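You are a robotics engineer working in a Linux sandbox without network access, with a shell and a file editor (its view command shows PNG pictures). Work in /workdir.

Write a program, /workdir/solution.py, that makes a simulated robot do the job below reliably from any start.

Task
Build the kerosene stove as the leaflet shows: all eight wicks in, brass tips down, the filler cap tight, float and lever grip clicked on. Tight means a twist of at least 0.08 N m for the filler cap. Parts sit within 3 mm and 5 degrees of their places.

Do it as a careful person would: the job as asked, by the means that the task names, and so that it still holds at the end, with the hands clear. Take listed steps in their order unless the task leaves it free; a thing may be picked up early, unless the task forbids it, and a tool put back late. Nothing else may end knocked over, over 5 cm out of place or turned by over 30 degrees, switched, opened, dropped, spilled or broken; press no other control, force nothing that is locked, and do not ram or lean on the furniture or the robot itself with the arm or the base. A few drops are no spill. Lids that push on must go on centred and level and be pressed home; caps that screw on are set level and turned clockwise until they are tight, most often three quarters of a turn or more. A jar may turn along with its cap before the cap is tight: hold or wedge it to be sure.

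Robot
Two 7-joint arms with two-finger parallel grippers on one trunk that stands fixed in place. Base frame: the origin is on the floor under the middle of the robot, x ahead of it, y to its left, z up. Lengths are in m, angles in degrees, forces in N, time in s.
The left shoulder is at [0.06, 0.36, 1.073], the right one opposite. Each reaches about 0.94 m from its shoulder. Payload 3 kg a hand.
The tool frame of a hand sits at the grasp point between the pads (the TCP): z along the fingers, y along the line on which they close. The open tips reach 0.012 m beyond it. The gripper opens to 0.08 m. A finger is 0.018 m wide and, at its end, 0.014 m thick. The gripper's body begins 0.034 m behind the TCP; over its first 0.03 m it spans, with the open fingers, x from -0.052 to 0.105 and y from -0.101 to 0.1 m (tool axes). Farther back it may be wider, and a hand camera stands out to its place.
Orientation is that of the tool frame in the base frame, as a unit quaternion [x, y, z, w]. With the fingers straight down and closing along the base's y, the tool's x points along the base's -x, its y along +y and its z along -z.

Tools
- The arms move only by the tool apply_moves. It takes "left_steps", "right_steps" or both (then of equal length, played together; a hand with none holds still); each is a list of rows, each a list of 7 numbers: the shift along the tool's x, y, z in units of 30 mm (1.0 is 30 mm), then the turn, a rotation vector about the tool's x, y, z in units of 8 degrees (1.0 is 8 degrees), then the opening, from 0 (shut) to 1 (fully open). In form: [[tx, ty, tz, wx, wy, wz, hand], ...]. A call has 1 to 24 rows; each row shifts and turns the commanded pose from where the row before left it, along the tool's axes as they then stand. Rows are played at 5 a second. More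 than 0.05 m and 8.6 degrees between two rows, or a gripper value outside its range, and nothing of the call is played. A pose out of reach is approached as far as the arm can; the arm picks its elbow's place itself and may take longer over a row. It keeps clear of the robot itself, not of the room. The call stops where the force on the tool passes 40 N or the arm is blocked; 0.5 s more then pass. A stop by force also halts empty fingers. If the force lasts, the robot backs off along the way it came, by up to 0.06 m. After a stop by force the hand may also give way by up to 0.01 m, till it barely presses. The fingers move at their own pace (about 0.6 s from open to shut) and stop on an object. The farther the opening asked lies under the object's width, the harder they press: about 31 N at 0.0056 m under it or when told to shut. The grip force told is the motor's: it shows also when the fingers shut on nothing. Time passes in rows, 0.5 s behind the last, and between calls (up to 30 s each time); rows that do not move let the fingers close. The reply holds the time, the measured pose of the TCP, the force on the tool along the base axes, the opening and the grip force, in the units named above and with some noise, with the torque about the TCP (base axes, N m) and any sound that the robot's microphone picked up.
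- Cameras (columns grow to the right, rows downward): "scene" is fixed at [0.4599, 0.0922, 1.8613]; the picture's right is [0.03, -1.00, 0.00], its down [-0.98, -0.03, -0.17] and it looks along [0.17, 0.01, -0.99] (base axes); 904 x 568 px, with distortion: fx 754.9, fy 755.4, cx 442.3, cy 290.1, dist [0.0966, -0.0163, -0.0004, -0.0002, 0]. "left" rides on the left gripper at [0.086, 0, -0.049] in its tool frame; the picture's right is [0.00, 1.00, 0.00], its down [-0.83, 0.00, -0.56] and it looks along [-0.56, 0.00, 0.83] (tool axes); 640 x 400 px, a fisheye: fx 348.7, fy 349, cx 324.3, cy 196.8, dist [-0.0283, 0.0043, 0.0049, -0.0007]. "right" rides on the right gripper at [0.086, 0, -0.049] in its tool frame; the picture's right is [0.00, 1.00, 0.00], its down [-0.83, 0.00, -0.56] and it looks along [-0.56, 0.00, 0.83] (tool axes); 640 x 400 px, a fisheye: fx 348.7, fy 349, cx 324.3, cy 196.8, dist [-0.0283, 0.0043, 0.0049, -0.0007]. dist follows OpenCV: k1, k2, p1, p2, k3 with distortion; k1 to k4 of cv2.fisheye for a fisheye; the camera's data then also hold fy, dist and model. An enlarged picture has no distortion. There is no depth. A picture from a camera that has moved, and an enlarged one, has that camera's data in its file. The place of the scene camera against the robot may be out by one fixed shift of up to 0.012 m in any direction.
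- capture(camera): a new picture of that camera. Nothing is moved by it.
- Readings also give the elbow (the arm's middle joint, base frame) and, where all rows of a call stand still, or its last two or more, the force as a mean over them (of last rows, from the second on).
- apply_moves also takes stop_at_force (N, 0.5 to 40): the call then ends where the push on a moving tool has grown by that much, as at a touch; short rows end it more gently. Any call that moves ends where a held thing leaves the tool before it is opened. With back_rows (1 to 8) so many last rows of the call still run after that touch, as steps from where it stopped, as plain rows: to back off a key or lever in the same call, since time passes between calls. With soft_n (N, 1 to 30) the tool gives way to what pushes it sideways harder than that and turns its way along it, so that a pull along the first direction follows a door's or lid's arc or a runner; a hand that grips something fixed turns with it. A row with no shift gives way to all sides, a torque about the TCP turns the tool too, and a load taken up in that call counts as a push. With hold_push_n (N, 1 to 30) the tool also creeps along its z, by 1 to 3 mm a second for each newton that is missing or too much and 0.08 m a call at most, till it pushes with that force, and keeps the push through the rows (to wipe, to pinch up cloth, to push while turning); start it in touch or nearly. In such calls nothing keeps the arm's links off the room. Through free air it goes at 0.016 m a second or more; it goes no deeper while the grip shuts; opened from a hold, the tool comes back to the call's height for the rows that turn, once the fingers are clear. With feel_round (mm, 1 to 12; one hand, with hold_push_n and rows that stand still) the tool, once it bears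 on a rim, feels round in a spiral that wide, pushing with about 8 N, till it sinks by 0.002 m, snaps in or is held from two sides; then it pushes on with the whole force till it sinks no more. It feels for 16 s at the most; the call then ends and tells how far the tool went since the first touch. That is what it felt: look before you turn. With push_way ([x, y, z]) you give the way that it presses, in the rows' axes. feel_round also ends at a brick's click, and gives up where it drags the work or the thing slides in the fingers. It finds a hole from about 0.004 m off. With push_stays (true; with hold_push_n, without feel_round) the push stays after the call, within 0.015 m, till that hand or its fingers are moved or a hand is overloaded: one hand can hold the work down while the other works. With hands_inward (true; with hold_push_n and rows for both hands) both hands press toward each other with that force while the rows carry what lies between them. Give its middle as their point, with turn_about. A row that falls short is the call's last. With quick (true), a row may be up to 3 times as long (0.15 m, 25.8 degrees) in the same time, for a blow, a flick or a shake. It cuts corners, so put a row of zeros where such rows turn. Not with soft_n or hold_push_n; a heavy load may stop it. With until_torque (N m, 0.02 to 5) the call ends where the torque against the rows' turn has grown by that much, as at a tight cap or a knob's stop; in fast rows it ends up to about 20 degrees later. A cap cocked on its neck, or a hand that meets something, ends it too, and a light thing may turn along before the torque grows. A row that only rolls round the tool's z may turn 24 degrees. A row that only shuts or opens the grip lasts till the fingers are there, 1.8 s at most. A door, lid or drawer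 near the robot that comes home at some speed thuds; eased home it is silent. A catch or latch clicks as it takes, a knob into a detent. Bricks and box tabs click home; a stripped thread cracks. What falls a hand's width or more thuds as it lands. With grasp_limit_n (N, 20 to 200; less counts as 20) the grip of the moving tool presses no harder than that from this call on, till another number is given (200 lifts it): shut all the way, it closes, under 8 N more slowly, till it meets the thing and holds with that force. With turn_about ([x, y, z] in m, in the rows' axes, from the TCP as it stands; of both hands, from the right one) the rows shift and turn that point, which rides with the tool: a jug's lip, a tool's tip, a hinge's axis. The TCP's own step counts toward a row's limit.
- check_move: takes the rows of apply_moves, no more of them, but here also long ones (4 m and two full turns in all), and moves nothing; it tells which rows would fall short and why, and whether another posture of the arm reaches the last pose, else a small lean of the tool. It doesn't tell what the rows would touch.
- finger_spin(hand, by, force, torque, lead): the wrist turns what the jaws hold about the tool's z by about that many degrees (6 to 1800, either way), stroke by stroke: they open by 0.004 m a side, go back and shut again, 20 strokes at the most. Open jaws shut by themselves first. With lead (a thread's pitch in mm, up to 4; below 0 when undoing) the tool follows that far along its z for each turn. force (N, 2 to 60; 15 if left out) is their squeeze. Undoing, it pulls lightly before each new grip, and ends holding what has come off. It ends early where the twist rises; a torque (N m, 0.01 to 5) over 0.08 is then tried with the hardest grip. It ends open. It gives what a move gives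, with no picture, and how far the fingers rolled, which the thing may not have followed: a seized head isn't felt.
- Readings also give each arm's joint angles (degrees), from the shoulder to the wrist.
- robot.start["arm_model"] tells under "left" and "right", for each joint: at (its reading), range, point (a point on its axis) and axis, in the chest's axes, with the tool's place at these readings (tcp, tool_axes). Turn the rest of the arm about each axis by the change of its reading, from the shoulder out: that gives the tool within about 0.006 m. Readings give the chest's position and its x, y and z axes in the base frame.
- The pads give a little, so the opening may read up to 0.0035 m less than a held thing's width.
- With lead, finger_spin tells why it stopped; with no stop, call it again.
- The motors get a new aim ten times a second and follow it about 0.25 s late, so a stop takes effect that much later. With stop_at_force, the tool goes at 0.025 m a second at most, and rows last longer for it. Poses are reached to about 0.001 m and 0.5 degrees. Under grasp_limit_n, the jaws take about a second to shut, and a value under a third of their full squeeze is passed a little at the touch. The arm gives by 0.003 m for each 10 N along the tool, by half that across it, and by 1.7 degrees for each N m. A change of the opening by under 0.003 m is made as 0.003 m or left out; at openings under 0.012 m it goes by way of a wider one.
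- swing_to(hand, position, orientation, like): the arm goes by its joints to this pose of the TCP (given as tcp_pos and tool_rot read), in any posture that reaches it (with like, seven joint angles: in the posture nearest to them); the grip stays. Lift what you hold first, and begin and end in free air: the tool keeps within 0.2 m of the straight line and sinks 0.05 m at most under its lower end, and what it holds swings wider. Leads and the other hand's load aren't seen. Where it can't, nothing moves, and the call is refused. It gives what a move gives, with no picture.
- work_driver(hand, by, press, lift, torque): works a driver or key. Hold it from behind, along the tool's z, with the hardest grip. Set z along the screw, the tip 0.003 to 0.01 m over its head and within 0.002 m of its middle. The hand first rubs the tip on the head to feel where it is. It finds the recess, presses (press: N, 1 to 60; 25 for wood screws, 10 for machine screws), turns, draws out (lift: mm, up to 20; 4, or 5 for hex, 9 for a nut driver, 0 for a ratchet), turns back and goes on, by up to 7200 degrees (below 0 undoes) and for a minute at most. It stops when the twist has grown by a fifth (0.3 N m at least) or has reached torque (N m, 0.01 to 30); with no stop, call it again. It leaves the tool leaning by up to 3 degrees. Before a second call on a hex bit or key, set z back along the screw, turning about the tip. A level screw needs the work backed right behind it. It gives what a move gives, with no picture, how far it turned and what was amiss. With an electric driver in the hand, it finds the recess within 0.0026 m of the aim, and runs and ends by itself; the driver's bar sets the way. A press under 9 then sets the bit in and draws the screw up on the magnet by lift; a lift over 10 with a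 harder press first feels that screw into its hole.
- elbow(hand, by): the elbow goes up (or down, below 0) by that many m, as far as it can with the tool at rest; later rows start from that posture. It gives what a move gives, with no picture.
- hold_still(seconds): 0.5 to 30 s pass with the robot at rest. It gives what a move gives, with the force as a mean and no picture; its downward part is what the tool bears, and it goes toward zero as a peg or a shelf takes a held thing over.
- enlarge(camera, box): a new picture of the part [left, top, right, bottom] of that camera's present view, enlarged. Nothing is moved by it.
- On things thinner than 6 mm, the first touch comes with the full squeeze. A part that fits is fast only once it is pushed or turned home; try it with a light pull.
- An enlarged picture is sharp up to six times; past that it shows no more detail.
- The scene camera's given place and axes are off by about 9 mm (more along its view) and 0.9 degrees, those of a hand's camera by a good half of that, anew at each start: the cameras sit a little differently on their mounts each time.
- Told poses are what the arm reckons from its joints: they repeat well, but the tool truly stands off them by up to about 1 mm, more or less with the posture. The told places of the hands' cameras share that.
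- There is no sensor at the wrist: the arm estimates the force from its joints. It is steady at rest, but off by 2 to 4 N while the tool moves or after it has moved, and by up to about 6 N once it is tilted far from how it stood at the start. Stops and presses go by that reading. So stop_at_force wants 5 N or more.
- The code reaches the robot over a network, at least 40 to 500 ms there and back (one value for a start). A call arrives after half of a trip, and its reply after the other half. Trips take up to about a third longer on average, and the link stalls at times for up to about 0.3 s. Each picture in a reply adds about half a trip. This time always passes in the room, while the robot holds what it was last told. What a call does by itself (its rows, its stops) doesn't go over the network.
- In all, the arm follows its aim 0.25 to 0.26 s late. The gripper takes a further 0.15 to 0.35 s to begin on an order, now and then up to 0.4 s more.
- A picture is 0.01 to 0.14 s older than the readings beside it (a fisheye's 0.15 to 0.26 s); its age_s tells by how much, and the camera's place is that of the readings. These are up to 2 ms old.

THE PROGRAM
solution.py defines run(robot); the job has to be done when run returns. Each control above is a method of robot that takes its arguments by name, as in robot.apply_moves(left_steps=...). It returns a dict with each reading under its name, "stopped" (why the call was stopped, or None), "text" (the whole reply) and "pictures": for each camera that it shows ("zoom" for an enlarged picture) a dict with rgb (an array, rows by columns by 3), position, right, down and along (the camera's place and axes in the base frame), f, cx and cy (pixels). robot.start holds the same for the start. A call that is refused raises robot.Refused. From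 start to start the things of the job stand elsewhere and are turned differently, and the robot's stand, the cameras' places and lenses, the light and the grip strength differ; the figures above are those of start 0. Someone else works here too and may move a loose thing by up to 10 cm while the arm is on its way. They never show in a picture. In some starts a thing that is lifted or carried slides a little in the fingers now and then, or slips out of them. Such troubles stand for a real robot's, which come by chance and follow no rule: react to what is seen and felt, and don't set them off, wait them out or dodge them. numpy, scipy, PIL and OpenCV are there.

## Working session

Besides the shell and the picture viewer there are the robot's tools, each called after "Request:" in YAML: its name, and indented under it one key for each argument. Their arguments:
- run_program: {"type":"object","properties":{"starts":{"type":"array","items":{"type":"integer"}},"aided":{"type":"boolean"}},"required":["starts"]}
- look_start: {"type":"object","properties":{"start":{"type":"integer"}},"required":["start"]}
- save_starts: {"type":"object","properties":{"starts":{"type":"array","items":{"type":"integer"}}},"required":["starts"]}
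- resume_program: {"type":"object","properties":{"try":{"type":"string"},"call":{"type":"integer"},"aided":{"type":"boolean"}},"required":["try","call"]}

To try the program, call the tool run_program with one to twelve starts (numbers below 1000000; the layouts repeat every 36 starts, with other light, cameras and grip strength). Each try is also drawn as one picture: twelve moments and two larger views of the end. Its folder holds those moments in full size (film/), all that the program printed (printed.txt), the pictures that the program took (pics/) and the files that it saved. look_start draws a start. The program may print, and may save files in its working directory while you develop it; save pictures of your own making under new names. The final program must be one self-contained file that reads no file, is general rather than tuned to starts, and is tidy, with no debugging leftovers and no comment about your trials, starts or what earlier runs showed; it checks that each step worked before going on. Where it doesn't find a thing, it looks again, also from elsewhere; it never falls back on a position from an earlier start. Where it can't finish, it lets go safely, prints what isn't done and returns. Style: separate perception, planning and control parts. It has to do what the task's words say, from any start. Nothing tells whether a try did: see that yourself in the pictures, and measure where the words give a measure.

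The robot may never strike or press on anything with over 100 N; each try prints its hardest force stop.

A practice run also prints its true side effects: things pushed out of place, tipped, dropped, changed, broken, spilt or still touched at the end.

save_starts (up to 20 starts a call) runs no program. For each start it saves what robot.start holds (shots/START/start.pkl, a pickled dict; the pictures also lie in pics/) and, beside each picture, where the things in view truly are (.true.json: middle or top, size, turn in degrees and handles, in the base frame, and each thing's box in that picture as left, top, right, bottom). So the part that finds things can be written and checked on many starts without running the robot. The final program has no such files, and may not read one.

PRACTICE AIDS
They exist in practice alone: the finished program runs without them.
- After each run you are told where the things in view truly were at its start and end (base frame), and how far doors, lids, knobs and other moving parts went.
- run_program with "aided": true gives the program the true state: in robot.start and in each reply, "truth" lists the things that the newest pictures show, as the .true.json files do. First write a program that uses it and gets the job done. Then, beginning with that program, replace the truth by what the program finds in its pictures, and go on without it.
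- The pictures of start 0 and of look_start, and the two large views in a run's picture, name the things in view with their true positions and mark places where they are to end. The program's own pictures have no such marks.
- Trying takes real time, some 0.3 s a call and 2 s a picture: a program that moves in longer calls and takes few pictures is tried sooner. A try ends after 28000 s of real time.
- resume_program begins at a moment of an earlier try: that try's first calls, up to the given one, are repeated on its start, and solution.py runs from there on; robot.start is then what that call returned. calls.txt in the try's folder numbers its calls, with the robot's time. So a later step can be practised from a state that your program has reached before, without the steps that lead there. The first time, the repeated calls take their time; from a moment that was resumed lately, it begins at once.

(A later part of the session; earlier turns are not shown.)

```bash
cd /workdir; cat build.sh; cat src/a_geometry.py src/b_shapes.py
```

```text
#!/bin/bash
cd /workdir
if [ "$1" = dev ]; then cat src/[a-z]_*.py > solution.py; [ -n "$2" ] && printf "\n$2\n" >> solution.py
else cat src/[a-y]_*.py | python -c "
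import sys,re
s=sys.stdin.read()
s=s.replace('\n\ndef DBG(*a):\n    pass\n','')
s=re.sub(r'(?m)^ *DBG\(.*\n','',s)
sys.stdout.write(s)" > solution.py; fi
python -m py_compile solution.py && wc -l solution.py
"""Builds the eight-wick kerosene stove with two arms, by the hand cameras and by touch.

The file has five parts: geometry, the shapes of the things, perception, planning and control.
Lengths are in metres unless a name or a note says millimetres. A pose is a 4 x 4 matrix; the
pose of a part has its origin in the middle of the part's foot and its z along the part's axis.
"""
from collections import namedtuple
from contextlib import suppress
from dataclasses import dataclass

import cv2
import numpy as np
from scipy.optimize import least_squares
from scipy.spatial.transform import Rotation

MM = 0.001
UP = np.array([0.0, 0.0, 1.0])
HANDS = ("left", "right")


# ======================================================================================
# Geometry
# ======================================================================================

def unit(v):
    return v / np.maximum(np.linalg.norm(v, axis=-1, keepdims=True), 1e-12)


def frame(rotation=np.eye(3), position=(0, 0, 0)):
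    """A pose, or a stack of poses, from rotations and positions."""
    rotation, position = np.asarray(rotation, float), np.asarray(position, float)
    pose = np.zeros(np.broadcast_shapes(rotation.shape[:-2], position.shape[:-1]) + (4, 4))
    pose[..., :3, :3], pose[..., :3, 3], pose[..., 3, 3] = rotation, position, 1
    return pose


def shift(x=0.0, y=0.0, z=0.0):
    return frame(position=np.stack(np.broadcast_arrays(x, y, z), -1))


def turn(axis, degrees):
    """The turn, or a stack of turns, about the axis "x", "y" or "z"."""
    vectors = np.radians(np.asarray(degrees, float))[..., None] * np.eye(3)["xyz".index(axis)]
    return frame(Rotation.from_rotvec(vectors.reshape(-1, 3)).as_matrix().reshape(vectors.shape + (3,)))


def twist(six):
    """The pose for a shift and a rotation vector."""
    six = np.asarray(six, float)
    return frame(Rotation.from_rotvec(six[..., 3:]).as_matrix(), six[..., :3])


def untwist(pose):
    return np.concatenate([pose[..., :3, 3], Rotation.from_matrix(pose[..., :3, :3]).as_rotvec()], -1)


def inverse(pose):
    return np.linalg.inv(pose)


def carry(pose, points):
    """Points given in the frame of a pose (or of a stack of poses), in the frame outside it."""
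    points = np.asarray(points, float)
    if points.ndim == 1:
        return pose[..., :3, :3] @ points + pose[..., :3, 3]
    return points @ np.swapaxes(pose[..., :3, :3], -1, -2) + pose[..., None, :3, 3]


def with_axis(position, axis):
    """A pose with its z along the axis and its y level."""
    axis = unit(np.asarray(axis, float))
    side = np.cross(UP, axis)
    side = unit(side) if np.linalg.norm(side) > 1e-4 else np.array([0.0, 1.0, 0.0])
    return frame(np.stack([np.cross(side, axis), side, axis], 1), position)


def polar(radius, degrees):
    return radius * np.cos(np.radians(degrees)), radius * np.sin(np.radians(degrees))


def angle_between(a, b):
    return np.degrees(np.arccos(np.clip(np.sum(unit(a) * unit(b), -1), -1, 1)))


def lean(pose):
    """By how many degrees the z of a pose leans from the vertical."""
    return angle_between(pose[..., :3, 2], UP)


def heading(pose):
    return np.degrees(np.arctan2(pose[..., 1, 0], pose[..., 0, 0]))


def wrapped(degrees):
    return (degrees + 180) % 360 - 180


def raised(pose, by):
    return shift(z=by) @ pose


def hand_down(yaw, tilt):
    """The tool's turn with its camera toward the heading `yaw` and its fingers leaning that way by `tilt`."""
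    return turn("z", yaw) @ turn("y", -np.asarray(tilt)) @ turn("x", 180)


def grid(*axes):
    """Every combination of the values, one array for each axis."""
    return [a.ravel() for a in np.meshgrid(*axes, indexing="ij")]


class Turned:
    """A turned solid: a closed outline of (radius, height) in mm, anticlockwise, about an upright axis.

    The corners named in `faint` make no edge that a camera could rely on, the `blunt` ones only
    where they bound the solid's image."""

    def __init__(self, outline, at=(0, 0), faint=(), blunt=(), clear=False):
        self.corners = np.array(outline, float) * MM
        self.at = np.array([*at, 0]) * MM
        self.faint, self.blunt, self.clear = faint, blunt, clear
        self.sides = np.roll(self.corners, -1, 0) - self.corners
        self.normals = unit(self.sides[:, ::-1] * [1, -1])
        self.radius = self.corners[:, 0].max()
        self.reach = np.hypot(*self.at[:2]) + self.radius
        self.foot, self.top = self.corners[:, 1].min(), self.corners[:, 1].max()

    def edges(self, eye, spacing):
        """Points and tangents of the rims and flanks that an eye sees if nothing is in between."""
        eye = eye - self.at
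        reach, bearing = np.hypot(*eye[:2]), np.arctan2(eye[1], eye[0])
        points, tangents = [np.zeros((0, 3))], [np.zeros((0, 3))]
        for i, (r, z) in enumerate(self.corners):
            if r > 0 and i not in self.faint:
                a = np.linspace(0, 2 * np.pi, int(np.clip(2 * np.pi * r / spacing, 14, 150)), endpoint=False)
                before, after = [n[0] * (reach * np.cos(a - bearing) - r) + n[1] * (eye[2] - z) > 0
                                 for n in (self.normals[i - 1], self.normals[i])]
                convex = self.sides[i - 1] @ self.normals[i] > 0
                a = a[before ^ after if i in self.blunt else before | after if convex else before & after]
                points.append(np.stack([r * np.cos(a), r * np.sin(a), z + 0 * a], 1))
                tangents.append(np.stack([-np.sin(a), np.cos(a), 0 * a], 1))
            (out, rise), (dr, dz) = self.normals[i], self.sides[i]
            if out > 0.2 and r + dr > 0 and abs(r - rise * (eye[2] - z) / out) < reach:
                spread = np.arccos((r - rise * (eye[2] - z) / out) / reach)
                count = int(np.clip(round(np.hypot(dr, dz) / spacing), 1, 40))
                along = (np.arange(count)[:, None] + 0.5) / count
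                for a in (bearing - spread, bearing + spread):
                    line = np.array([dr * np.cos(a), dr * np.sin(a), dz])
                    points.append([r * np.cos(a), r * np.sin(a), z] + along * line)
                    tangents.append(np.tile(unit(line), (count, 1)))
        return np.vstack(points) + self.at, np.vstack(tangents)

    def hides(self, points, eye, slack=0.6 * MM):
        """Which points lie behind this solid as seen from the eye."""
        hidden = np.zeros(len(points), bool)
        if self.clear:
            return hidden
        start, way = points - self.at, unit(eye - points)
        middle = np.array([0, 0, (self.foot + self.top) / 2])
        near = np.linalg.norm(np.cross(middle - start, way), axis=1) < np.hypot(self.radius, middle[2] - self.foot)
        start, way, far = start[near, None], way[near, None], np.linalg.norm(eye - points[near], axis=1)[:, None]
        (r, z), (dr, dz) = self.corners.T, self.sides.T
        flat = np.abs(dz) < 1e-6
        with np.errstate(divide="ignore", invalid="ignore"):
            t = (z - start[..., 2]) / way[..., 2]
            share = (np.linalg.norm(start[..., :2] + t[..., None] * way[..., :2], axis=-1) - r) / dr
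            hit = flat & (t > slack) & (t < far) & (share >= 0) & (share <= 1)
            base, slope = r + dr / dz * (start[..., 2] - z), dr / dz * way[..., 2]
            a = np.sum(way[..., :2] ** 2, -1) - slope ** 2
            b = np.sum(way[..., :2] * start[..., :2], -1) - base * slope
            root = np.sqrt(b ** 2 - a * (np.sum(start[..., :2] ** 2, -1) - base ** 2))
            for t in ((-b - root) / a, (-b + root) / a):
                share = (start[..., 2] + t * way[..., 2] - z) / dz
                hit |= ~flat & (t > slack) & (t < far) & (share >= 0) & (share <= 1)
        hidden[near] = hit.any(1)
        return hidden

    def skin(self, spacing):
        points = []
        for corner, side in zip(self.corners, self.sides):
            for share in np.linspace(0, 1, int(np.hypot(*side) / spacing) + 1, endpoint=False):
                r, z = corner + share * side
                a = np.linspace(0, 360, int(2 * np.pi * r / spacing) + 6, endpoint=False)
                points.append(np.stack([*polar(r, a), z + 0 * a], 1))
        return np.vstack(points) + self.at

    def pillars(self):
        ends = np.stack([self.corners, self.corners + self.sides], 1)[self.normals[:, 1] > 0.1]
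        return [(*self.at[:2], 0, 0, 0, *sorted(e[:, 0]), e[:, 1].max()) for e in ends]


class Block:
    """A box: its ranges in mm along x, y and z, turned by `yaw` about the thing's axis and by `pitch` about its own y."""

    def __init__(self, xs, ys, zs, yaw=0, pitch=0):
        ranges = np.sort(np.array([xs, ys, zs], float)) * MM
        self.pose = turn("z", yaw) @ frame(position=ranges.mean(1)) @ turn("y", pitch)
        self.half = (ranges[:, 1] - ranges[:, 0]) / 2
        self.reach, self.top = np.hypot(*np.abs(ranges[:2]).max(1)), ranges[2, 1]

    def edges(self, eye, spacing):
        eye = carry(inverse(self.pose), eye)
        points, tangents = [np.zeros((0, 3))], [np.zeros((0, 3))]
        for k, a, b in zip(*grid(range(3), (-1, 1), (-1, 1))):
            i, j = (k + 1) % 3, (k + 2) % 3
            if a * eye[i] > self.half[i] or b * eye[j] > self.half[j]:
                count = int(np.clip(2 * self.half[k] / spacing, 1, 80))
                line = np.zeros((count, 3))
                line[:, i], line[:, j], line[:, k] = a, b, (2 * np.arange(count) + 1) / count - 1
                points.append(line * self.half)
                tangents.append(np.tile(self.pose[:3, k], (count, 1)))
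        return carry(self.pose, np.vstack(points)), np.vstack(tangents)

    def hides(self, points, eye, slack=0.6 * MM):
        back = inverse(self.pose)
        start, way = carry(back, points), carry(back, eye) - carry(back, points)
        far = np.linalg.norm(way, axis=1)
        with np.errstate(divide="ignore", invalid="ignore"):
            t = np.stack([(side * self.half - start) / unit(way) for side in (-1, 1)])
        return np.minimum(t.max(0).min(1), far) > np.maximum(t.min(0).max(1), 0) + slack

    def skin(self, spacing):
        cells = np.stack(grid(*[np.linspace(-1, 1, int(2 * h / spacing) + 2) for h in self.half]), 1)
        return carry(self.pose, cells[np.abs(cells).max(1) == 1] * self.half)

    def pillars(self):
        return [(*self.pose[:2, 3], heading(self.pose), *self.half[:2], 0, 0, self.top)]


class Wire:
    """A straight edge between two points (mm) that hides nothing."""

    def __init__(self, start, end):
        self.ends = np.array([start, end], float) * MM
        self.reach, self.top = np.hypot(*self.ends[:, :2].T).max(), self.ends[:, 2].max()

    def edges(self, eye, spacing):
        line = self.ends[1] - self.ends[0]
        count = int(np.linalg.norm(line) / spacing) + 1
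        return self.ends[0] + np.outer((np.arange(count) + 0.5) / count, line), np.tile(unit(line), (count, 1))

    def hides(self, points, eye):
        return np.zeros(len(points), bool)


class Shape:
    """A thing made of solids.

    `tint` weighs brightness, redness and yellowness by how well they show the thing's edges."""

    def __init__(self, solids, tint=(1.0, 1.0, 1.0)):
        self.solids, self.tint = solids, tint
        self.radius = max(s.reach for s in solids)
        self.height = max(s.top for s in solids)
        self.middle = np.array([0, 0, self.height / 2])
        self.size = np.hypot(self.radius, self.height / 2)

    def hides(self, points, eye):
        hidden = np.zeros(len(points), bool)
        for solid in self.solids:
            hidden |= solid.hides(points, eye)
        return hidden

    def edges(self, eye, spacing):
        points, tangents = (np.vstack(p) for p in zip(*[s.edges(eye, spacing) for s in self.solids]))
        seen = ~self.hides(points, eye)
        return points[seen], tangents[seen]

    def skin(self, spacing=5 * MM):
        """Points all over the thing."""
        return np.vstack([s.skin(spacing) for s in self.solids])

    def pillars(self, pose):
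        """The thing as upright pillars that reach down to the floor.

        A pillar is a ring round a rectangle: x, y, heading, half length, half width, the ring's
        inner and outer distance from the rectangle, and its top."""
        if lean(pose) > 10:
            level = turn("z", np.degrees(np.arctan2(pose[1, 2], pose[0, 2])))
            skins = [carry(inverse(level) @ pose, s.skin(self.size / 4)) for s in self.solids]
            return np.array([[*carry(level, (s.min(0) + s.max(0)) / 2)[:2], heading(level),
                              *np.ptp(s, axis=0)[:2] / 2, 0, 0, s[:, 2].max()] for s in skins])
        rows = np.array([row for s in self.solids for row in s.pillars()], float)
        rows[:, [0, 1, 7]] = carry(pose, rows[:, [0, 1, 7]])
        rows[:, 2] += heading(pose)
        rows[:, 7] += np.sin(np.radians(lean(pose))) * (rows[:, 3] + rows[:, 6])
        return rows


# ======================================================================================
# The things: their shapes (mm), their seats on the tank and where to hold them
# ======================================================================================

def tube(inside, outside, foot, top, at=(0, 0)):
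    return Turned([(inside, foot), (outside, foot), (outside, top), (inside, top)], at)


def place(at, height, yaw=0):
    return shift(at[0] * MM, at[1] * MM, height * MM) @ turn("z", yaw)


WICK_TUBES = [polar(42, 22.5 + 45 * k) for k in range(8)]
LEG_ANGLES = (0, 120, 240)
LEG_SOCKETS = [polar(85.7, a) for a in LEG_ANGLES]
NECK, FLOAT_SOCKET, LEVER_PIN = polar(84, 180), polar(84, -60), polar(114.1, 60)
RACK_HOLES = list(zip(*grid((-19, 19), (-57, -19, 19, 57))))

TANK = Shape([
    Turned([(0, 0), (99, 0), (99, 51.5), (0, 51.5)], faint=(1,)),
    Turned([(0, 50), (70.1, 50), (70.1, 58.4), (60.7, 58.4), (60.7, 65.5), (48.5, 65.5), (48.5, 72.5),
            (28.1, 72.5), (28.1, 79.5), (0, 79.5)], faint=(1, 3, 5, 7)),
    *[tube(5.24, 6.4, 72, 84.5, at) for at in WICK_TUBES],
    *[tube(6.6, 8.4, 50, 59.6, at) for at in LEG_SOCKETS],
    tube(8.1, 9.6, 50, 63.6, NECK), tube(7.6, 9.85, 50, 64.3, FLOAT_SOCKET), tube(0, 3, 58, 69.3, LEVER_PIN),
    Block((70, 121), (-6, 6), (55, 58), yaw=60)])
RACK = Shape([Block((-34, 34), (-74, 74), (0, 45.3))], tint=(1, 1.5, 1.5))
MAT_THICKNESS, TALLEST = 10.6 * MM, 0.15
MAT = Shape([Block((-170, 170), (-439, 439), (-0.2, 0))], tint=(1, 1.5, 1.5))
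LEAFLET_ROOM = Shape([Block((x, 600), (-700, 700), (0, 1.75 * (x - 170))) for x in range(185, 336, 25)])

WICK = Shape([Turned([(0, 0), (1.8, 0), (3.5, 5), (3.5, 91.7), (0, 91.7)], blunt=(1, 2))])
GRIP = Shape([Turned([(0, 14), (3.4, 14), (3.4, 1.3), (4.3, 0), (8.4, 0), (11.5, 4.6), (11.5, 19), (7.9, 23), (0, 23)],
                     faint=(1,), blunt=(5, 6))], tint=(0.5, 2, 0))
FLOAT = Shape([Turned([(0, 0), (4.9, 0), (6, 2.2), (6, 9.9), (11, 9.9), (11, 13.8), (0, 13.8)], faint=(3,), blunt=(1, 2, 4, 5)),
               Turned([(0, 13.8), (10, 13.8), (10, 24), (7, 27.7), (0, 27.7)], blunt=(2, 3), clear=True),
               Turned([(0, 20.5), (4.5, 20.5), (3.6, 24), (0, 24)], blunt=(1, 2))], tint=(1, 1.5, 0.5))
CAP = Shape([Turned([(0, 11), (11.3, 11), (11.3, 1.9), (12.4, 0), (15, 0), (15, 13), (14.2, 14), (0, 14)], faint=(1,))],
            tint=(1, 1, 1.5))
THREAD_LENGTH, THREAD_DEGREES = 4 * MM, 720
INNER = Shape([tube(30.3, 32.4, 0, 90)])
OUTER = Shape([tube(50.3, 52.5, 0, 87)])
JACKET = Shape([tube(63.0, 65.2, 0, 82)])
PLATE = Shape([Turned([(0, 0), (28, 0), (30, 4.3), (30, 6), (37, 6), (37, 7.8), (7, 9.7), (7, 20), (0, 20)])])
STAND = Shape([tube(76, 92.8, 118.7, 123.2), *[tube(0, 4.5, 0, 118.7, at) for at in LEG_SOCKETS],
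               *[Block((46.7, 91.8), (-2.3, 2.3), (123.2, 139.8), yaw=a) for a in LEG_ANGLES]], tint=(1, 0.3, 0.3))


def fingers(width):
    """The two fingers in the tool frame."""
    gap = width / MM / 2
    steps = [(0, 14.5, -6.5, 12), (8, 19, -12, -6.5), (8, 24, -17.5, -12), (8, 28, -34, -17.5)]
    return Shape([Block((-9.3, 9.3), (side * (gap + inner), side * (gap + outer)), (back, front))
                  for side in (-1, 1) for inner, outer, back, front in steps])


PALM = Shape([Block((-half, half), (-101, 101), (back, front))
              for half, back, front in ((22, -48, -34), (25, -62, -48), (28, -77, -62), (32, -125, -77))])
WRIST = Shape([Block((-52, -22), (-21, 21), (-90, -43)), Block((71, 101), (-17, 17), (-65, -37), pitch=-34),
               Block((30, 70), (-15, 15), (-95, -55)), tube(0, 46, -280, -125)])
PADS = Shape([Wire(np.multiply(start, (1, side, 1)), np.multiply(end, (1, side, 1))) for side in (-1, 1) for start, end in (
    ((8.7, 40.8, 9.7), (8.7, 52.5, 9.7)), ((8.7, 49.5, -4.6), (8.7, 49.5, 8.4)), ((8.7, 54.45, -3.6), (8.7, 54.45, 7.4)),
    ((8.7, 41, -5.4), (8.7, 47.5, -5.4)), ((-8.7, 40.8, -5.6), (-8.7, 47.5, -5.6)), ((-8, 48.4, -5.6), (7, 48.4, -5.6)),
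    ((-8.7, 40.15, -5.1), (-8.7, 40.15, 0.4)))], tint=(1, 0.3, 0.3))
FULL_WIDTH, TIP, PAD_HALF, PAD_MIDDLE = 0.08, 12 * MM, 9.3 * MM, 2.75 * MM


@dataclass
class Kind:
    """A kind of part. Lengths are in mm, heights from the part's foot."""
    step: int               # its number in the leaflet
    name: str
    shape: Shape
    seats: list             # its places, in the tank's frame
    lows: tuple             # how far down the fingertips come, the best first
    width: float            # its thickness between the pads
    play: tuple             # how much wider the jaws open to come round it, and to let it go
    drops: tuple            # the heights over its seat from which it may be let go, the best first
    wall: float = 0         # how far from its axis it is held
    sides: int = 0          # how many ways round it fits; 0 for any
    cues: tuple = ()        # for a small part, the mixes of brightness, redness and yellowness that show it
    colour: tuple = ()      # and its own redness and yellowness
    fixing: str = ""        # what is done to it on its seat
    carrier: str = ""       # the part that it sits on, if not the tank


RED, DARK, YELLOW, BRASS = (0, 1, -0.3), (-1, 0, 0), (0, 0, 1), (0.2, -1.8, 1)
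KINDS = [
    Kind(2, "lever grip", GRIP, [place(LEVER_PIN, 58.1)], (5, 11), 23, (14, 10), (1.8, 5),
         cues=(RED,), colour=(0.9, 0.55), fixing="click"),
    Kind(2, "float", FLOAT, [place(FLOAT_SOCKET, 54.8)], (14.5,), 20.4, (14, 10), (2.6,),
         cues=(RED, DARK), colour=(0.07, 0.09), fixing="click"),
    Kind(2, "filler cap", CAP, [place(NECK, 53.6)], (3.2, 6), 30, (12, 6), (4.3,),
         cues=(BRASS, YELLOW), colour=(0.28, 0.88), fixing="screw"),
    Kind(3, "wick", WICK, [place(at, 8.4) for at in WICK_TUBES], (76,), 7, (13, 10), (30, 40, 50)),
    Kind(4, "inner sleeve", INNER, [place((0, 0), 72.4)], (71,), 65, (15, 10), (1.5,)),
    Kind(5, "outer sleeve", OUTER, [place((0, 0), 65.4)], (78,), 2.2, (12, 4), (2, 4, 6, 9, 13), wall=51.4),
    Kind(6, "heat jacket", JACKET, [place((0, 0), 58.4)], (72,), 2.2, (12, 5), (20, 23, 26), wall=64.1),
    Kind(7, "flame plate", PLATE, [place((0, 0), 156.4)], (10.5,), 14, (14, 10), (1.5,), carrier="inner sleeve"),
    Kind(8, "pot stand", STAND, [place((0, 0), 52.4)], (119,), 46.1, (14, 10), (2,), wall=69.75, sides=3)]
```

```bash
cd /workdir; cat src/c_vision.py src/d_scene.py
```

```text
# ======================================================================================
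# Perception
# ======================================================================================

def camera_pose(picture):
    axes = Rotation.from_matrix(np.stack([picture["right"], picture["down"], picture["along"]], 1))
    return frame(axes.as_matrix(), picture["position"])


class View:
    """An enlarged picture of a hand camera, with the camera's corrected pose."""

    def __init__(self, picture, tool, lens, mount, width):
        self.tool = frame((camera_pose(picture) @ inverse(lens))[:3, :3], tool[:3, 3])
        self.told = self.tool @ lens
        self.pose = self.told @ mount
        self.f, self.centre = picture["f"], np.array([picture["cx"], picture["cy"]])
        self.rgb = picture["rgb"]
        self.hidden_by = [(fingers(width), self.tool), (PALM, self.tool)]
        red, green, blue = np.moveaxis(np.log(self.rgb.astype(np.float32) + 14), 2, 0)
        self.colour = np.stack([(red + green + blue) / 3, red - green, (red + green) / 2 - blue], 2)
        self.fields = {}

    @property
    def eye(self):
        return self.pose[:3, 3]

    def project(self, points):
        local = (points - self.eye) @ self.pose[:3, :3]
        return self.centre + self.f * local[..., :2] / np.maximum(local[..., 2:], 1e-3)

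    def rays(self, pixels):
        local = np.concatenate([(pixels - self.centre) / self.f, np.ones(pixels.shape[:-1] + (1,))], -1)
        return unit(local @ self.pose[:3, :3].T)

    def pixel_size(self, points):
        return (points - self.eye) @ self.pose[:3, 2] / self.f

    def shows(self, points, others=()):
        """Which points are in the picture and not behind the hand or one of the (shape, pose) given."""
        pixels = self.project(points)
        seen = np.all((pixels > 3) & (pixels < np.array(self.rgb.shape[1::-1]) - 4), -1)
        for shape, pose in (*self.hidden_by, *others):
            back = inverse(pose)
            seen[seen] = ~shape.hides(carry(back, points[seen]), carry(back, self.eye))
        return seen

    def tinted(self, tint):
        if tint not in self.fields:
            self.fields[tint] = cv2.GaussianBlur(self.colour * np.float32(tint), (0, 0), 1.0)
        return self.fields[tint]

    def edge_field(self, tint, blur):
        key = (tint, round(blur * 2))
        if key not in self.fields:
            self.fields[key] = edge_field(self.tinted(tint), max(key[1] / 2, 0.6))
        return self.fields[key]


def sample(image, pixels):
    """The image at any array of pixel positions."""
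    flat = pixels.reshape(-1, 2).astype(np.float32)
    padded = np.zeros((-(-len(flat) // 1024) * 1024 + 1024, 2), np.float32)
    padded[:len(flat)] = flat
    values = cv2.remap(image, padded.reshape(-1, 1024, 2), None, cv2.INTER_LINEAR, borderMode=cv2.BORDER_REPLICATE)
    return values.reshape(len(padded), -1)[:len(flat)].reshape(pixels.shape[:-1] + image.shape[2:])


def edge_field(image, blur):
    """For each pixel the cosine and sine of twice the direction across its edge, scaled by how clear that is."""
    gx, gy = cv2.Sobel(image, -1, 1, 0, scale=1 / 8), cv2.Sobel(image, -1, 0, 1, scale=1 / 8)
    tensor = np.stack([(gx * gx - gy * gy).sum(2), (2 * gx * gy).sum(2), (gx * gx + gy * gy).sum(2)], 2)
    floor = max(4 * float(np.percentile(tensor[::4, ::4, 2], 30)), 0.008 ** 2)
    tensor = cv2.GaussianBlur(tensor, (0, 0), blur)
    return tensor[..., :2] / (tensor[..., 2:] + 2 * floor)


def visible_edges(view, shape, pose, others=(), spacing=None):
    """The edge points of a shape that a view shows, and their tangents, in the base frame."""
    spacing = spacing or max(shape.size / 25, 5 * view.pixel_size(carry(pose, shape.middle)))
    points, tangents = shape.edges(carry(inverse(pose), view.eye), spacing)
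    points, tangents = carry(pose, points), tangents @ pose[:3, :3].T
    seen = view.shows(points, others)
    return points[seen], tangents[seen]


def edge_support(view, tint, points, tangents, tolerance):
    """From -1 to 1 for each point: how clearly the picture has an edge there that runs along the tangent."""
    pixels = view.project(points)
    along = unit(view.project(points + tangents * MM) - pixels)
    blur = np.clip(tolerance / np.median(view.pixel_size(points)), 0.5, 12)
    field = sample(view.edge_field(tint, blur), pixels)
    return field[..., 0] * (along[..., 1] ** 2 - along[..., 0] ** 2) - field[..., 1] * 2 * along[..., 0] * along[..., 1]


def support(views, shape, pose, others=(), tolerance=0.3 * MM):
    """The support of all edge points of a shape that the views show."""
    values = [np.zeros(0)]
    for view in views:
        points, tangents = visible_edges(view, shape, pose, others)
        if len(points):
            values.append(edge_support(view, shape.tint, points, tangents, tolerance))
    return np.concatenate(values)


def score(views, shape, pose, others=()):
    """How well the views bear out a shape at a pose: near 0 where it is not, over 0.5 where it is."""
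    values = support(views, shape, pose, others)
    return values.sum() / (len(values) + 5)


def evidence(views, shape, pose, moves, tolerance, others=()):
    """For each of a stack of small moves (in the base frame), how much speaks for the shape at the moved pose."""
    total = np.zeros(len(moves))
    for view in views:
        points, tangents = visible_edges(view, shape, pose, others)
        if len(points):
            step = len(points) // 250 + 1
            moved, turned = carry(moves, points[::step]), tangents[::step] @ np.swapaxes(moves[:, :3, :3], 1, 2)
            total += (edge_support(view, shape.tint, moved, turned, tolerance) - 0.3).sum(1) * step
    return total


def best_move(views, shape, pose, moves, tolerance, others=()):
    return moves[np.argmax(evidence(views, shape, pose, moves, tolerance, others))] @ pose


def nearest_edges(view, tint, points, tangents, reach):
    """For each point, the plane through the eye and the picture's edge beside it, and a weight for it."""
    pixels = view.project(points)
    along = unit(view.project(points + tangents * MM) - pixels)
    across = along[:, ::-1] * [1, -1]
    width = max(reach / np.median(view.pixel_size(points)), 1.5)
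    steps = np.arange(-np.ceil(width) - 1, np.ceil(width) + 1.1, 0.5)
    line = pixels[:, None] + across[:, None] * steps[:, None]
    values = sum(sample(view.tinted(tint), line + k * along[:, None]) for k in (-1.5, 0, 1.5)) / 3
    slope, steps = np.linalg.norm(values[:, 2:] - values[:, :-2], axis=2), steps[1:-1]
    peaks = (slope[:, 1:-1] >= slope[:, :-2]) & (slope[:, 1:-1] > slope[:, 2:])
    merit = peaks * np.sqrt(slope[:, 1:-1]) * np.exp(-0.7 * (steps[1:-1] / width) ** 2)
    row, best = np.arange(len(points)), np.argmax(merit, 1) + 1
    before, top, after = slope[row, best - 1], slope[row, best], slope[row, best + 1]
    offset = steps[best] + np.clip(0.25 * (before - after) / np.minimum(before - 2 * top + after, -1e-9), -0.5, 0.5)
    found = pixels + across * offset[:, None]
    normals = unit(np.cross(view.rays(found), view.rays(found + along)))
    return normals, peaks.any(1) * top ** 2 / (top ** 2 + 0.025 ** 2)


def refine(views, shape, pose, freedom, reaches, others=(), anchor=None, expected=None):
    """Moves a pose till the shape's edges lie on the edges in the views.

    `freedom` tells how far it may stray from the expected pose along (mm) and about (degrees) the axes
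    of the `anchor` frame; `reaches` (mm) are how far off an edge is sought in each round."""
    expected = pose if expected is None else expected
    anchor = frame(position=expected[:3, 3]) if anchor is None else anchor
    stiffness = 1 / np.maximum(np.array(freedom) * np.repeat([MM, np.pi / 180], 3), 1e-7) ** 2
    back = inverse(anchor)
    for reach in np.array(reaches) * MM:
        planes = []
        for view in views:
            points, tangents = visible_edges(view, shape, pose, others)
            if len(points):
                normals, weights = nearest_edges(view, shape.tint, points, tangents, reach)
                noise = np.maximum(reach / 4, 0.6 * view.pixel_size(points))
                planes.append((carry(inverse(pose), points), normals @ anchor[:3, :3],
                               normals @ (view.eye - anchor[:3, 3]), weights, noise))
        if not planes:
            break
        points, normals, levels, weights, noise = (np.concatenate(p) for p in zip(*planes))
        for _ in range(4):
            local = carry(back @ pose, points)
            miss = np.sum(local * normals, 1) - levels
            slopes = np.hstack([normals, np.cross(local, normals)])
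            trust = weights / (noise ** 2 + miss ** 2) / 8
            strayed = untwist(back @ pose @ inverse(expected) @ anchor)
            step = np.linalg.solve((slopes.T * trust) @ slopes + np.diag(stiffness),
                                   -(slopes.T * trust) @ miss - stiffness * strayed)
            pose = anchor @ twist(strayed + step) @ back @ expected
    return pose


def slides(span, step, rise=(0,)):
    """Level shifts in a square grid (mm), at each of the rises."""
    way = np.arange(-span, span + step / 2, step)
    return shift(*np.array(grid(way, way, rise)) * MM)


def about(point, moves):
    """Moves about a point, as moves in the base frame."""
    return frame(position=point) @ moves @ frame(position=-point)


def green_rings(view):
    """Where the middle of the tank would be for each of the largest green patches in a view."""
    green = cv2.morphologyEx(np.uint8(view.tinted((1, 1, 1))[..., 1] < -0.12), cv2.MORPH_CLOSE, np.ones((7, 7)))
    outlines, middles = cv2.findContours(green, cv2.RETR_EXTERNAL, cv2.CHAIN_APPROX_NONE)[0], []
    for hull in sorted(map(cv2.convexHull, outlines), key=cv2.contourArea)[:-4:-1]:
        rays = view.rays(hull[:, 0].astype(float))
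        span = max(angle_between(rays[:, None], rays).max(), 1)
        middles.append(view.eye + view.rays(np.array(cv2.minAreaRect(hull)[0])) * 99 * MM / np.sin(np.radians(span / 2)))
    return middles


def find_tank(view):
    """The tank's pose in a view that it mostly fills, or None."""
    for middle in green_rings(view)[:1]:
        pose = frame(position=middle - 30 * MM * UP)
        deeper = frame(position=np.outer(np.arange(-45, 46, 9) * MM, unit(middle - view.eye)))
        pose = fit_tank(view, best_move([view], TANK, pose, (deeper[:, None] @ slides(18, 3)).reshape(-1, 4, 4), 2 * MM))
        if score([view], TANK, pose) > 0.3:
            return pose
    return None


def fit_tank(view, pose):
    """The tank's pose in one view from a rough one, whichever way it is turned."""
    pose = best_move([view], TANK, pose, slides(10, 1, (-8, -4, 0, 4, 8)), 1.2 * MM)
    pose = refine([view], TANK, pose, (9, 9, 9, 1, 1, 0), (3, 2))
    pose = best_move([view], TANK, pose, about(pose[:3, 3], turn("z", np.arange(0, 360, 1.5))), 0.8 * MM)
    return refine([view], TANK, pose, (9, 9, 9, 2, 2, 2), (2, 1.5, 1, 1, 0.7))


def find_tcp(view):
    """Where a view of the open fingers has the point between their pads, in the camera's frame; or None."""
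    view.hidden_by = []
    pose = best_move([view], PADS, view.tool, slides(12, 1.2, np.arange(-12, 12.1, 1.2)), 0.7 * MM)
    pose = refine([view], PADS, pose, (3, 3, 3, 0.7, 0.7, 0.7), (1.5, 1, 0.7, 0.5))
    return carry(inverse(view.pose), pose[:3, 3]) if score([view], PADS, pose) > 0.5 else None


def calibrate(lens, views, sightings, tcp):
    """How a camera really sits on its mount, the tank's pose, and how far the views are still at odds.

    `sightings` are the tank's pose as each view has it, `tcp` is what find_tcp gave."""
    marks = np.array([[*polar(0.06, a), 0.075] for a in range(0, 360, 90)])
    seen = [carry(inverse(v.pose) @ pose, marks) for v, pose in zip(views, sightings)]

    def tank_pose(numbers):
        return shift(*numbers[6:9]) @ turn("z", numbers[9])

    def misses(numbers):
        mount = twist(numbers[:6])
        off = [carry(v.told @ mount, s) - carry(tank_pose(numbers), marks) for v, s in zip(views, seen)]
        pads = np.zeros(3) if tcp is None else 4 * carry(lens @ mount, tcp)
        return np.concatenate([np.ravel(off) / MM, pads / MM, numbers[:3] / (8 * MM), numbers[3:6] / 0.015])

    fit = least_squares(misses, [0, 0, 0, 0, 0, 0, *sightings[0][:3, 3], heading(sightings[0])], x_scale="jac")
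    return twist(fit.x[:6]), tank_pose(fit.x), np.abs(fit.fun[:-9]).max() * MM


def level_plane(centre, height, cell, behind):
    """A grid of points over the table, from its front to some way behind the centre."""
    xs, ys = np.arange(-0.29, behind, cell), np.arange(-0.6, 0.6, cell)
    return np.stack(np.broadcast_arrays(xs[:, None], ys, height), -1) + centre


def peaks(values, count, apart):
    """The places of the highest peaks of a map."""
    tops = np.argwhere(values == cv2.dilate(values, np.ones((2 * apart + 1, 2 * apart + 1))))
    return [tuple(top) for top in tops[np.argsort(-values[tuple(tops.T)])[:count]]]


def outline_places(views, shape, rest, yaws, centre, count):
    """The poses at which a shape's outline from above shows best; it lies as in `rest`, turned by one of the yaws."""
    cell = 2 * MM
    points, tangents = shape.edges(carry(inverse(rest), 50 * UP), cell)
    points, tangents = carry(rest, points), tangents @ rest[:3, :3].T
    height = np.median(points[:, 2])
    level = np.abs(points[:, 2] - height) < 3 * MM
    plane = level_plane(centre, height, cell, 0.25)
    field, seen_by = np.zeros((2,) + plane.shape[:2], np.float32), np.zeros(plane.shape[:2], np.float32)
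    for view in views:
        seen = view.shows(plane.reshape(-1, 3)).reshape(seen_by.shape)
        if seen.any():
            seen_by += seen
            for layer, way in zip(field, unit(np.array([[1.0, 0, 0], [1, 1, 0]]))):
                layer[seen] += edge_support(view, shape.tint, plane[seen], way, 0.8 * cell)
    field /= np.maximum(seen_by, 1)
    half, maps = int(np.linalg.norm(points[level, :2], axis=1).max() / cell) + 1, []
    for yaw in yaws:
        cells = np.round(carry(turn("z", yaw), points[level])[:, :2] / cell).astype(int) + half
        twice = 2 * (np.arctan2(tangents[level, 1], tangents[level, 0]) + np.radians(yaw))
        kernels = np.zeros((2, 2 * half + 1, 2 * half + 1), np.float32)
        np.add.at(kernels, (slice(None), *cells.T), [np.cos(twice), np.sin(twice)])
        maps.append(sum(cv2.filter2D(f, -1, k, borderType=cv2.BORDER_CONSTANT) for f, k in zip(field, kernels)))
    return [shift(*plane[top][:2], centre[2]) @ turn("z", yaws[np.argmax([m[top] for m in maps])]) @ rest
            for top in peaks(np.max(maps, 0), count, 5)]


def spot_places(views, cues, centre, others, count):
    """The points at which a short, small spot stands out best in all the cues, where the views see past the other things."""
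    plane = level_plane(centre, 0.01, 2.5 * MM, 0.13)
    total, seen_by = np.zeros(plane.shape[:2] + (len(cues),), np.float32), np.zeros(plane.shape[:2], np.float32)
    ends = np.int32(np.round(polar(9, np.arange(0, 180, 15)))).T
    bars = [cv2.line(np.zeros((19, 19), np.uint8), (9 - x, 9 - y), (9 + x, 9 + y), 1) for x, y in ends.tolist()]
    for view in views:
        seen = view.shows(plane.reshape(-1, 3), others).reshape(seen_by.shape)
        seen = cv2.erode(np.uint8(seen), np.ones((3, 3))) > 0
        seen_by += seen
        colours = sample(view.tinted((1, 1, 1)), view.project(plane))
        for k, cue in enumerate(cues):
            values = colours @ np.float32(cue)
            around = np.max([cv2.dilate(np.where(seen, cv2.erode(np.where(seen, values, 9), bar), -9), bar) for bar in bars], 0)
            total[..., k] += cv2.GaussianBlur(np.where(seen, values - around, 0) ** 2, (0, 0), 2)
    spots = np.prod(total / (cv2.GaussianBlur(seen_by, (0, 0), 2)[..., None] + 0.5), 2)
    return [plane[top] for top in peaks(spots, count, 6)]


ANY_AXES = [np.array([*polar(np.sin(np.radians(tilt)), yaw), np.cos(np.radians(tilt))])
            for tilt, count in ((0, 1), (20, 8), (40, 14), (65, 14), (93, 22), (120, 10), (150, 8), (180, 1))
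            for yaw in np.arange(count) * 360 / count]


def any_poses(views, shape, point, floor, others, count):
    """The likeliest poses of a small thing that lies any way up near a point, on or just under the floor's height."""
    moves, skin, found = slides(10.5, 1.5, (-10.5, -7, -3.5, 0)), shape.skin(), []
    for axis in ANY_AXES:
        pose = with_axis([*point[:2], floor], axis) @ frame(position=-shape.middle)
        pose = raised(pose, floor - carry(pose, skin)[:, 2].min())
        values = evidence(views, shape, pose, moves, 1.0 * MM, others)
        found.append((values.max(), moves[np.argmax(values)] @ pose))
    return [pose for _, pose in sorted(found, key=lambda entry: -entry[0])[:count]]


class Thing:
    """Something on the table, and where it was last seen."""

    def __init__(self, name, shape, kind=None, seat=None):
        self.name, self.shape, self.kind, self.seat = name, shape, kind, seat
        self.small = bool(kind and kind.cues)
        self.round = bool(kind and not kind.sides)
        self.pose = self.last_seen = None
        self.fitted = False

    @property
    def middle(self):
        return carry(self.pose, self.shape.middle)

    def lose(self):
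        """Notes that the thing is not where it was thought to be."""
        if self.pose is not None:
            self.last_seen, self.pose = self.middle, None


class Scene:
    """What is known of the things on the table."""

    def __init__(self):
        self.tank, self.rack, self.mat = Thing("tank", TANK), Thing("wick block", RACK), Thing("mat", MAT)
        self.parts = [Thing(kind.name, kind.shape, kind, seat) for kind in KINDS for seat in kind.seats]
        self.unseen = None

    @property
    def floor(self):
        """The height of the mat's top."""
        return self.tank.pose[2, 3]

    def things(self, *left_out):
        return [t for t in (self.tank, self.rack, *self.parts) if t.pose is not None and t not in left_out]

    def bodies(self, *left_out):
        return [(t.shape, t.pose) for t in self.things(*left_out)]

    def seat(self, part):
        """The pose in which a part belongs."""
        seat = self.tank.pose @ part.seat
        for carrier in self.parts:
            if carrier.name == part.kind.carrier and carrier.fitted:
                seat[:2, 3] = carry(carrier.pose, carrier.shape.height * UP)[:2]
        return seat

    def move_tank(self, pose):
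        """Notes a new pose of the tank, which takes the fitted parts along."""
        for part in self.parts:
            if part.fitted:
                part.pose = pose @ inverse(self.tank.pose) @ part.pose
        self.tank.pose = pose

    def ground(self):
        """The mat and the table as pillars, or the height up to which things may stand that are not yet seen."""
        if self.unseen is not None:
            return np.array([[0, 0, 0, 2, 2, 0, 0, self.unseen]])
        return np.vstack([MAT.pillars(self.mat.pose), [0, 0, 0, 2, 2, 0, 0, self.floor - MAT_THICKNESS]])

    def obstacles(self, *left_out):
        """All that stands on the ground as pillars, with the room behind the mat in which the leaflet leans."""
        pillars = [shape.pillars(pose) for shape, pose in self.bodies(*left_out)]
        if self.tank.pose is not None:
            mat = shift(-0.055) @ frame(position=self.tank.pose[:3, 3]) if self.mat.pose is None else self.mat.pose
            pillars.append(LEAFLET_ROOM.pillars(mat))
        return np.vstack([np.zeros((1, 8)), *pillars])

    def pillars(self, *left_out):
        return np.vstack([self.ground(), self.obstacles(*left_out)])

    def score(self, views, thing, pose):
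        return score(views, thing.shape, pose, self.bodies(thing))

    def fit(self, views, thing, pose):
        """The pose of a thing near a rough one; upright and on the mat where the views come close to that."""
        shape, others, spin = thing.shape, self.bodies(thing), 0 if thing.round else 5
        if thing.kind is None or shape is WICK and lean(pose) < 1:
            pose = best_move(views, shape, pose, slides(3, 1), 0.8 * MM, others)
            return refine(views, shape, pose, (3, 3, 0, 0, 0, spin), (2, 1.5, 1, 1), others)
        if not thing.round:
            turns = about(pose[:3, 3], turn("z", np.arange(0, 360 / thing.kind.sides, 2)))
            pose = best_move(views, shape, pose, turns, 2 * MM, others)
        tilt, reaches = (15, (2, 1.5, 1.5, 1, 1, 0.7, 0.5)) if thing.small else (5, (5, 4, 3, 2, 2, 1.5, 1, 1))
        pose = refine(views, shape, pose, (5, 5, 5, tilt, tilt, spin), reaches, others, pose @ shift(z=0.7 * shape.height))
        if lean(pose) < 15:
            upright = shift(*carry(pose, shape.middle)[:2], self.floor) @ turn("z", heading(pose))
            upright = refine(views, shape, upright, (3, 3, 0, 0, 0, spin), (1.5, 1, 0.7), others)
            if self.score(views, thing, upright) > self.score(views, thing, pose) - 0.05:
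                return upright
        return pose

    def has_colour(self, views, part, pose):
        """Whether what the views show at a pose is more like this small part in colour than like the others."""
        points = carry(pose, part.shape.solids[0].skin(4 * MM))
        colours = [sample(view.colour, view.project(points[view.shows(points, self.bodies(part))])) for view in views]
        colours = np.vstack([np.zeros((1, 3)), *colours])[:, 1:]
        return part.kind is min((kind for kind in KINDS if kind.colour),
                                key=lambda kind: np.linalg.norm(np.median(colours, 0) - kind.colour))

    def choose(self, views, thing, poses, least):
        """Gives a thing the fitted pose that the views bear out best, or None if no score reaches `least`."""
        poses = [self.fit(views, thing, pose) for pose in poses]
        scores = [self.score(views, thing, pose) * (not thing.small or self.has_colour(views, thing, pose)) for pose in poses]
        thing.lose()
        if max(scores, default=0) >= least:
            thing.pose = poses[np.argmax(scores)]
        DBG(thing, scores, poses)
        return thing.pose is not None

    def find(self, views, thing):
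        """Looks for one of the larger things all over the table."""
        centre, shape = self.tank.pose[:3, 3], thing.shape
        if thing is self.mat:
            return self.choose(views, thing, outline_places(views, shape, np.eye(4), np.arange(-12, 12.1, 0.5), centre, 1), 0.4)
        if shape is WICK:
            poses = [self.rack.pose @ place(at, 0) for at in RACK_HOLES]
        else:
            poses = outline_places(views, shape, np.eye(4), np.arange(0, 180, 4) if thing is self.rack else [0], centre, 6)
        poses = [pose for pose in poses if all(np.linalg.norm((pose - t.pose)[:2, 3]) > t.shape.radius
                                               for t in self.things(thing, self.rack))]
        if shape is WICK:
            return any(self.choose(views, thing, [pose], 0.35) for pose in poses)
        return self.choose(views, thing, poses, 0.45)

    def find_tank_again(self, views):
        """Looks for the tank all over the table; False if it isn't seen."""
        poses = []
        for pose in outline_places(views, TANK, np.eye(4), [0], self.tank.pose[:3, 3], 3):
            pose = best_move(views, TANK, pose, about(pose[:3, 3], turn("z", np.arange(0, 360, 1.5))), 1 * MM)
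            poses.append(refine(views, TANK, pose, (3, 3, 0, 0, 0, 3), (3, 2, 1.5, 1)))
        scores = [score(views, TANK, pose) for pose in poses]
        DBG("tank again", np.array(scores))
        if max(scores) > 0.35:
            self.move_tank(poses[np.argmax(scores)])
        return max(scores) > 0.35

    def spots(self, views, part):
        """The likeliest points for a small part."""
        spots = spot_places(views, part.kind.cues, self.tank.pose[:3, 3], self.bodies(part), 6)
        spots = [spot for spot in spots if all(np.linalg.norm(spot - t.middle) > 0.017 for t in self.things(part) if t.small)]
        return spots[:2] + ([] if part.last_seen is None else [part.last_seen]) + spots[2:4]

    def follow(self, views, thing, span):
        """The pose of a thing that has at most slid `span` mm since it was last seen, and its score."""
        shape, others = thing.shape, self.bodies(thing)
        spin = 0 if thing.round and lean(thing.pose) < 10 else 2
        pose = best_move(views, shape, thing.pose, slides(span, 1), 0.8 * MM, others)
        pose = refine(views, shape, pose, (2, 2, 0, 0, 0, spin), (1.5, 1, 0.7, 0.5), others, frame(position=thing.middle))
        return pose, self.score(views, thing, pose)

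    def register(self, view):
        """Shifts a view from afar so that it has the tank where the tank is; False if it doesn't show the tank."""
        others = self.bodies(self.tank)
        pose = best_move([view], TANK, self.tank.pose, slides(6, 1), 1 * MM, others)
        pose = refine([view], TANK, pose, (2, 2, 2, 0, 0, 0), (2, 1.5, 1, 0.7), others)
        shown = self.score([view], self.tank, pose) > 0.35
        view.pose = frame(position=(self.tank.pose - pose)[:3, 3]) @ view.pose
        return shown

    def likeliest(self, views, part, poses):
        """The first of some poses unless a later one is clearly borne out better, and its score."""
        scores = [self.score(views, part, pose) for pose in poses]
        best = np.argmax(scores - 0.04 * np.arange(len(poses)))
        DBG("  likeliest", np.array(scores))
        return poses[best], scores[best]

    def in_hand(self, views, part, tool):
        """The pose of a part that may have slid or swung between the pads, and its score."""
        shape, others, pads = part.shape, self.bodies(part), tool @ shift(z=PAD_MIDDLE)
        droop = 5 if part.kind.wall else 1
        freedom = np.array([2, 0.3, 2, droop, 4, droop / 2])
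        reaches = (3, 2, 1.5, 1, 1, 0.7) if part.kind.wall else (1.5, 1, 1, 0.7, 0.5)
        along, out, swing, sag = grid(np.arange(-8, 8.1, 2), np.arange(-4, 12.1, 2), np.arange(-24, 24.1, 2),
                                      np.arange(-8, 8.1, 2) if part.kind.wall else [0])
        slips = pads @ shift(along * MM, 0, out * MM) @ turn("y", swing) @ turn("x", sag) @ inverse(pads)
        slipped = best_move(views, shape, part.pose, slips, 1.2 * MM, others)
        return self.likeliest(views, part, [refine(views, shape, pose, share * freedom, reaches, others, pads)
                                            for pose, share in ((part.pose, 0.15), (part.pose, 1), (slipped, 1))])

    def on_seat(self, views, part, highest):
        """The pose of a part that was let go on its seat and may stand up to `highest` over it, and its score."""
        shape, others, seat, moves = part.shape, self.bodies(part), self.seat(part), slides(2, 1)
        poses = raised(seat, np.arange(0, highest, 1.5 * MM))
        values = np.array([evidence(views, shape, pose, moves, 0.6 * MM, others) for pose in poses])
        rises = [0, *{top[0] for top in peaks(values.max(1, keepdims=True), 3, 1)} - {0}]
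        poses = [moves[np.argmax(values[rise])] @ poses[rise] for rise in rises]
        freedom = (1.5, 1.5, 1.5, 2, 2, 0 if part.round else 2)
        return self.likeliest(views, part, [refine(views, shape, pose, freedom, (1.5, 1, 1, 0.7), others,
                                                   pose @ shift(z=0.7 * shape.height)) for pose in poses])


def DBG(*a):
    pass
```

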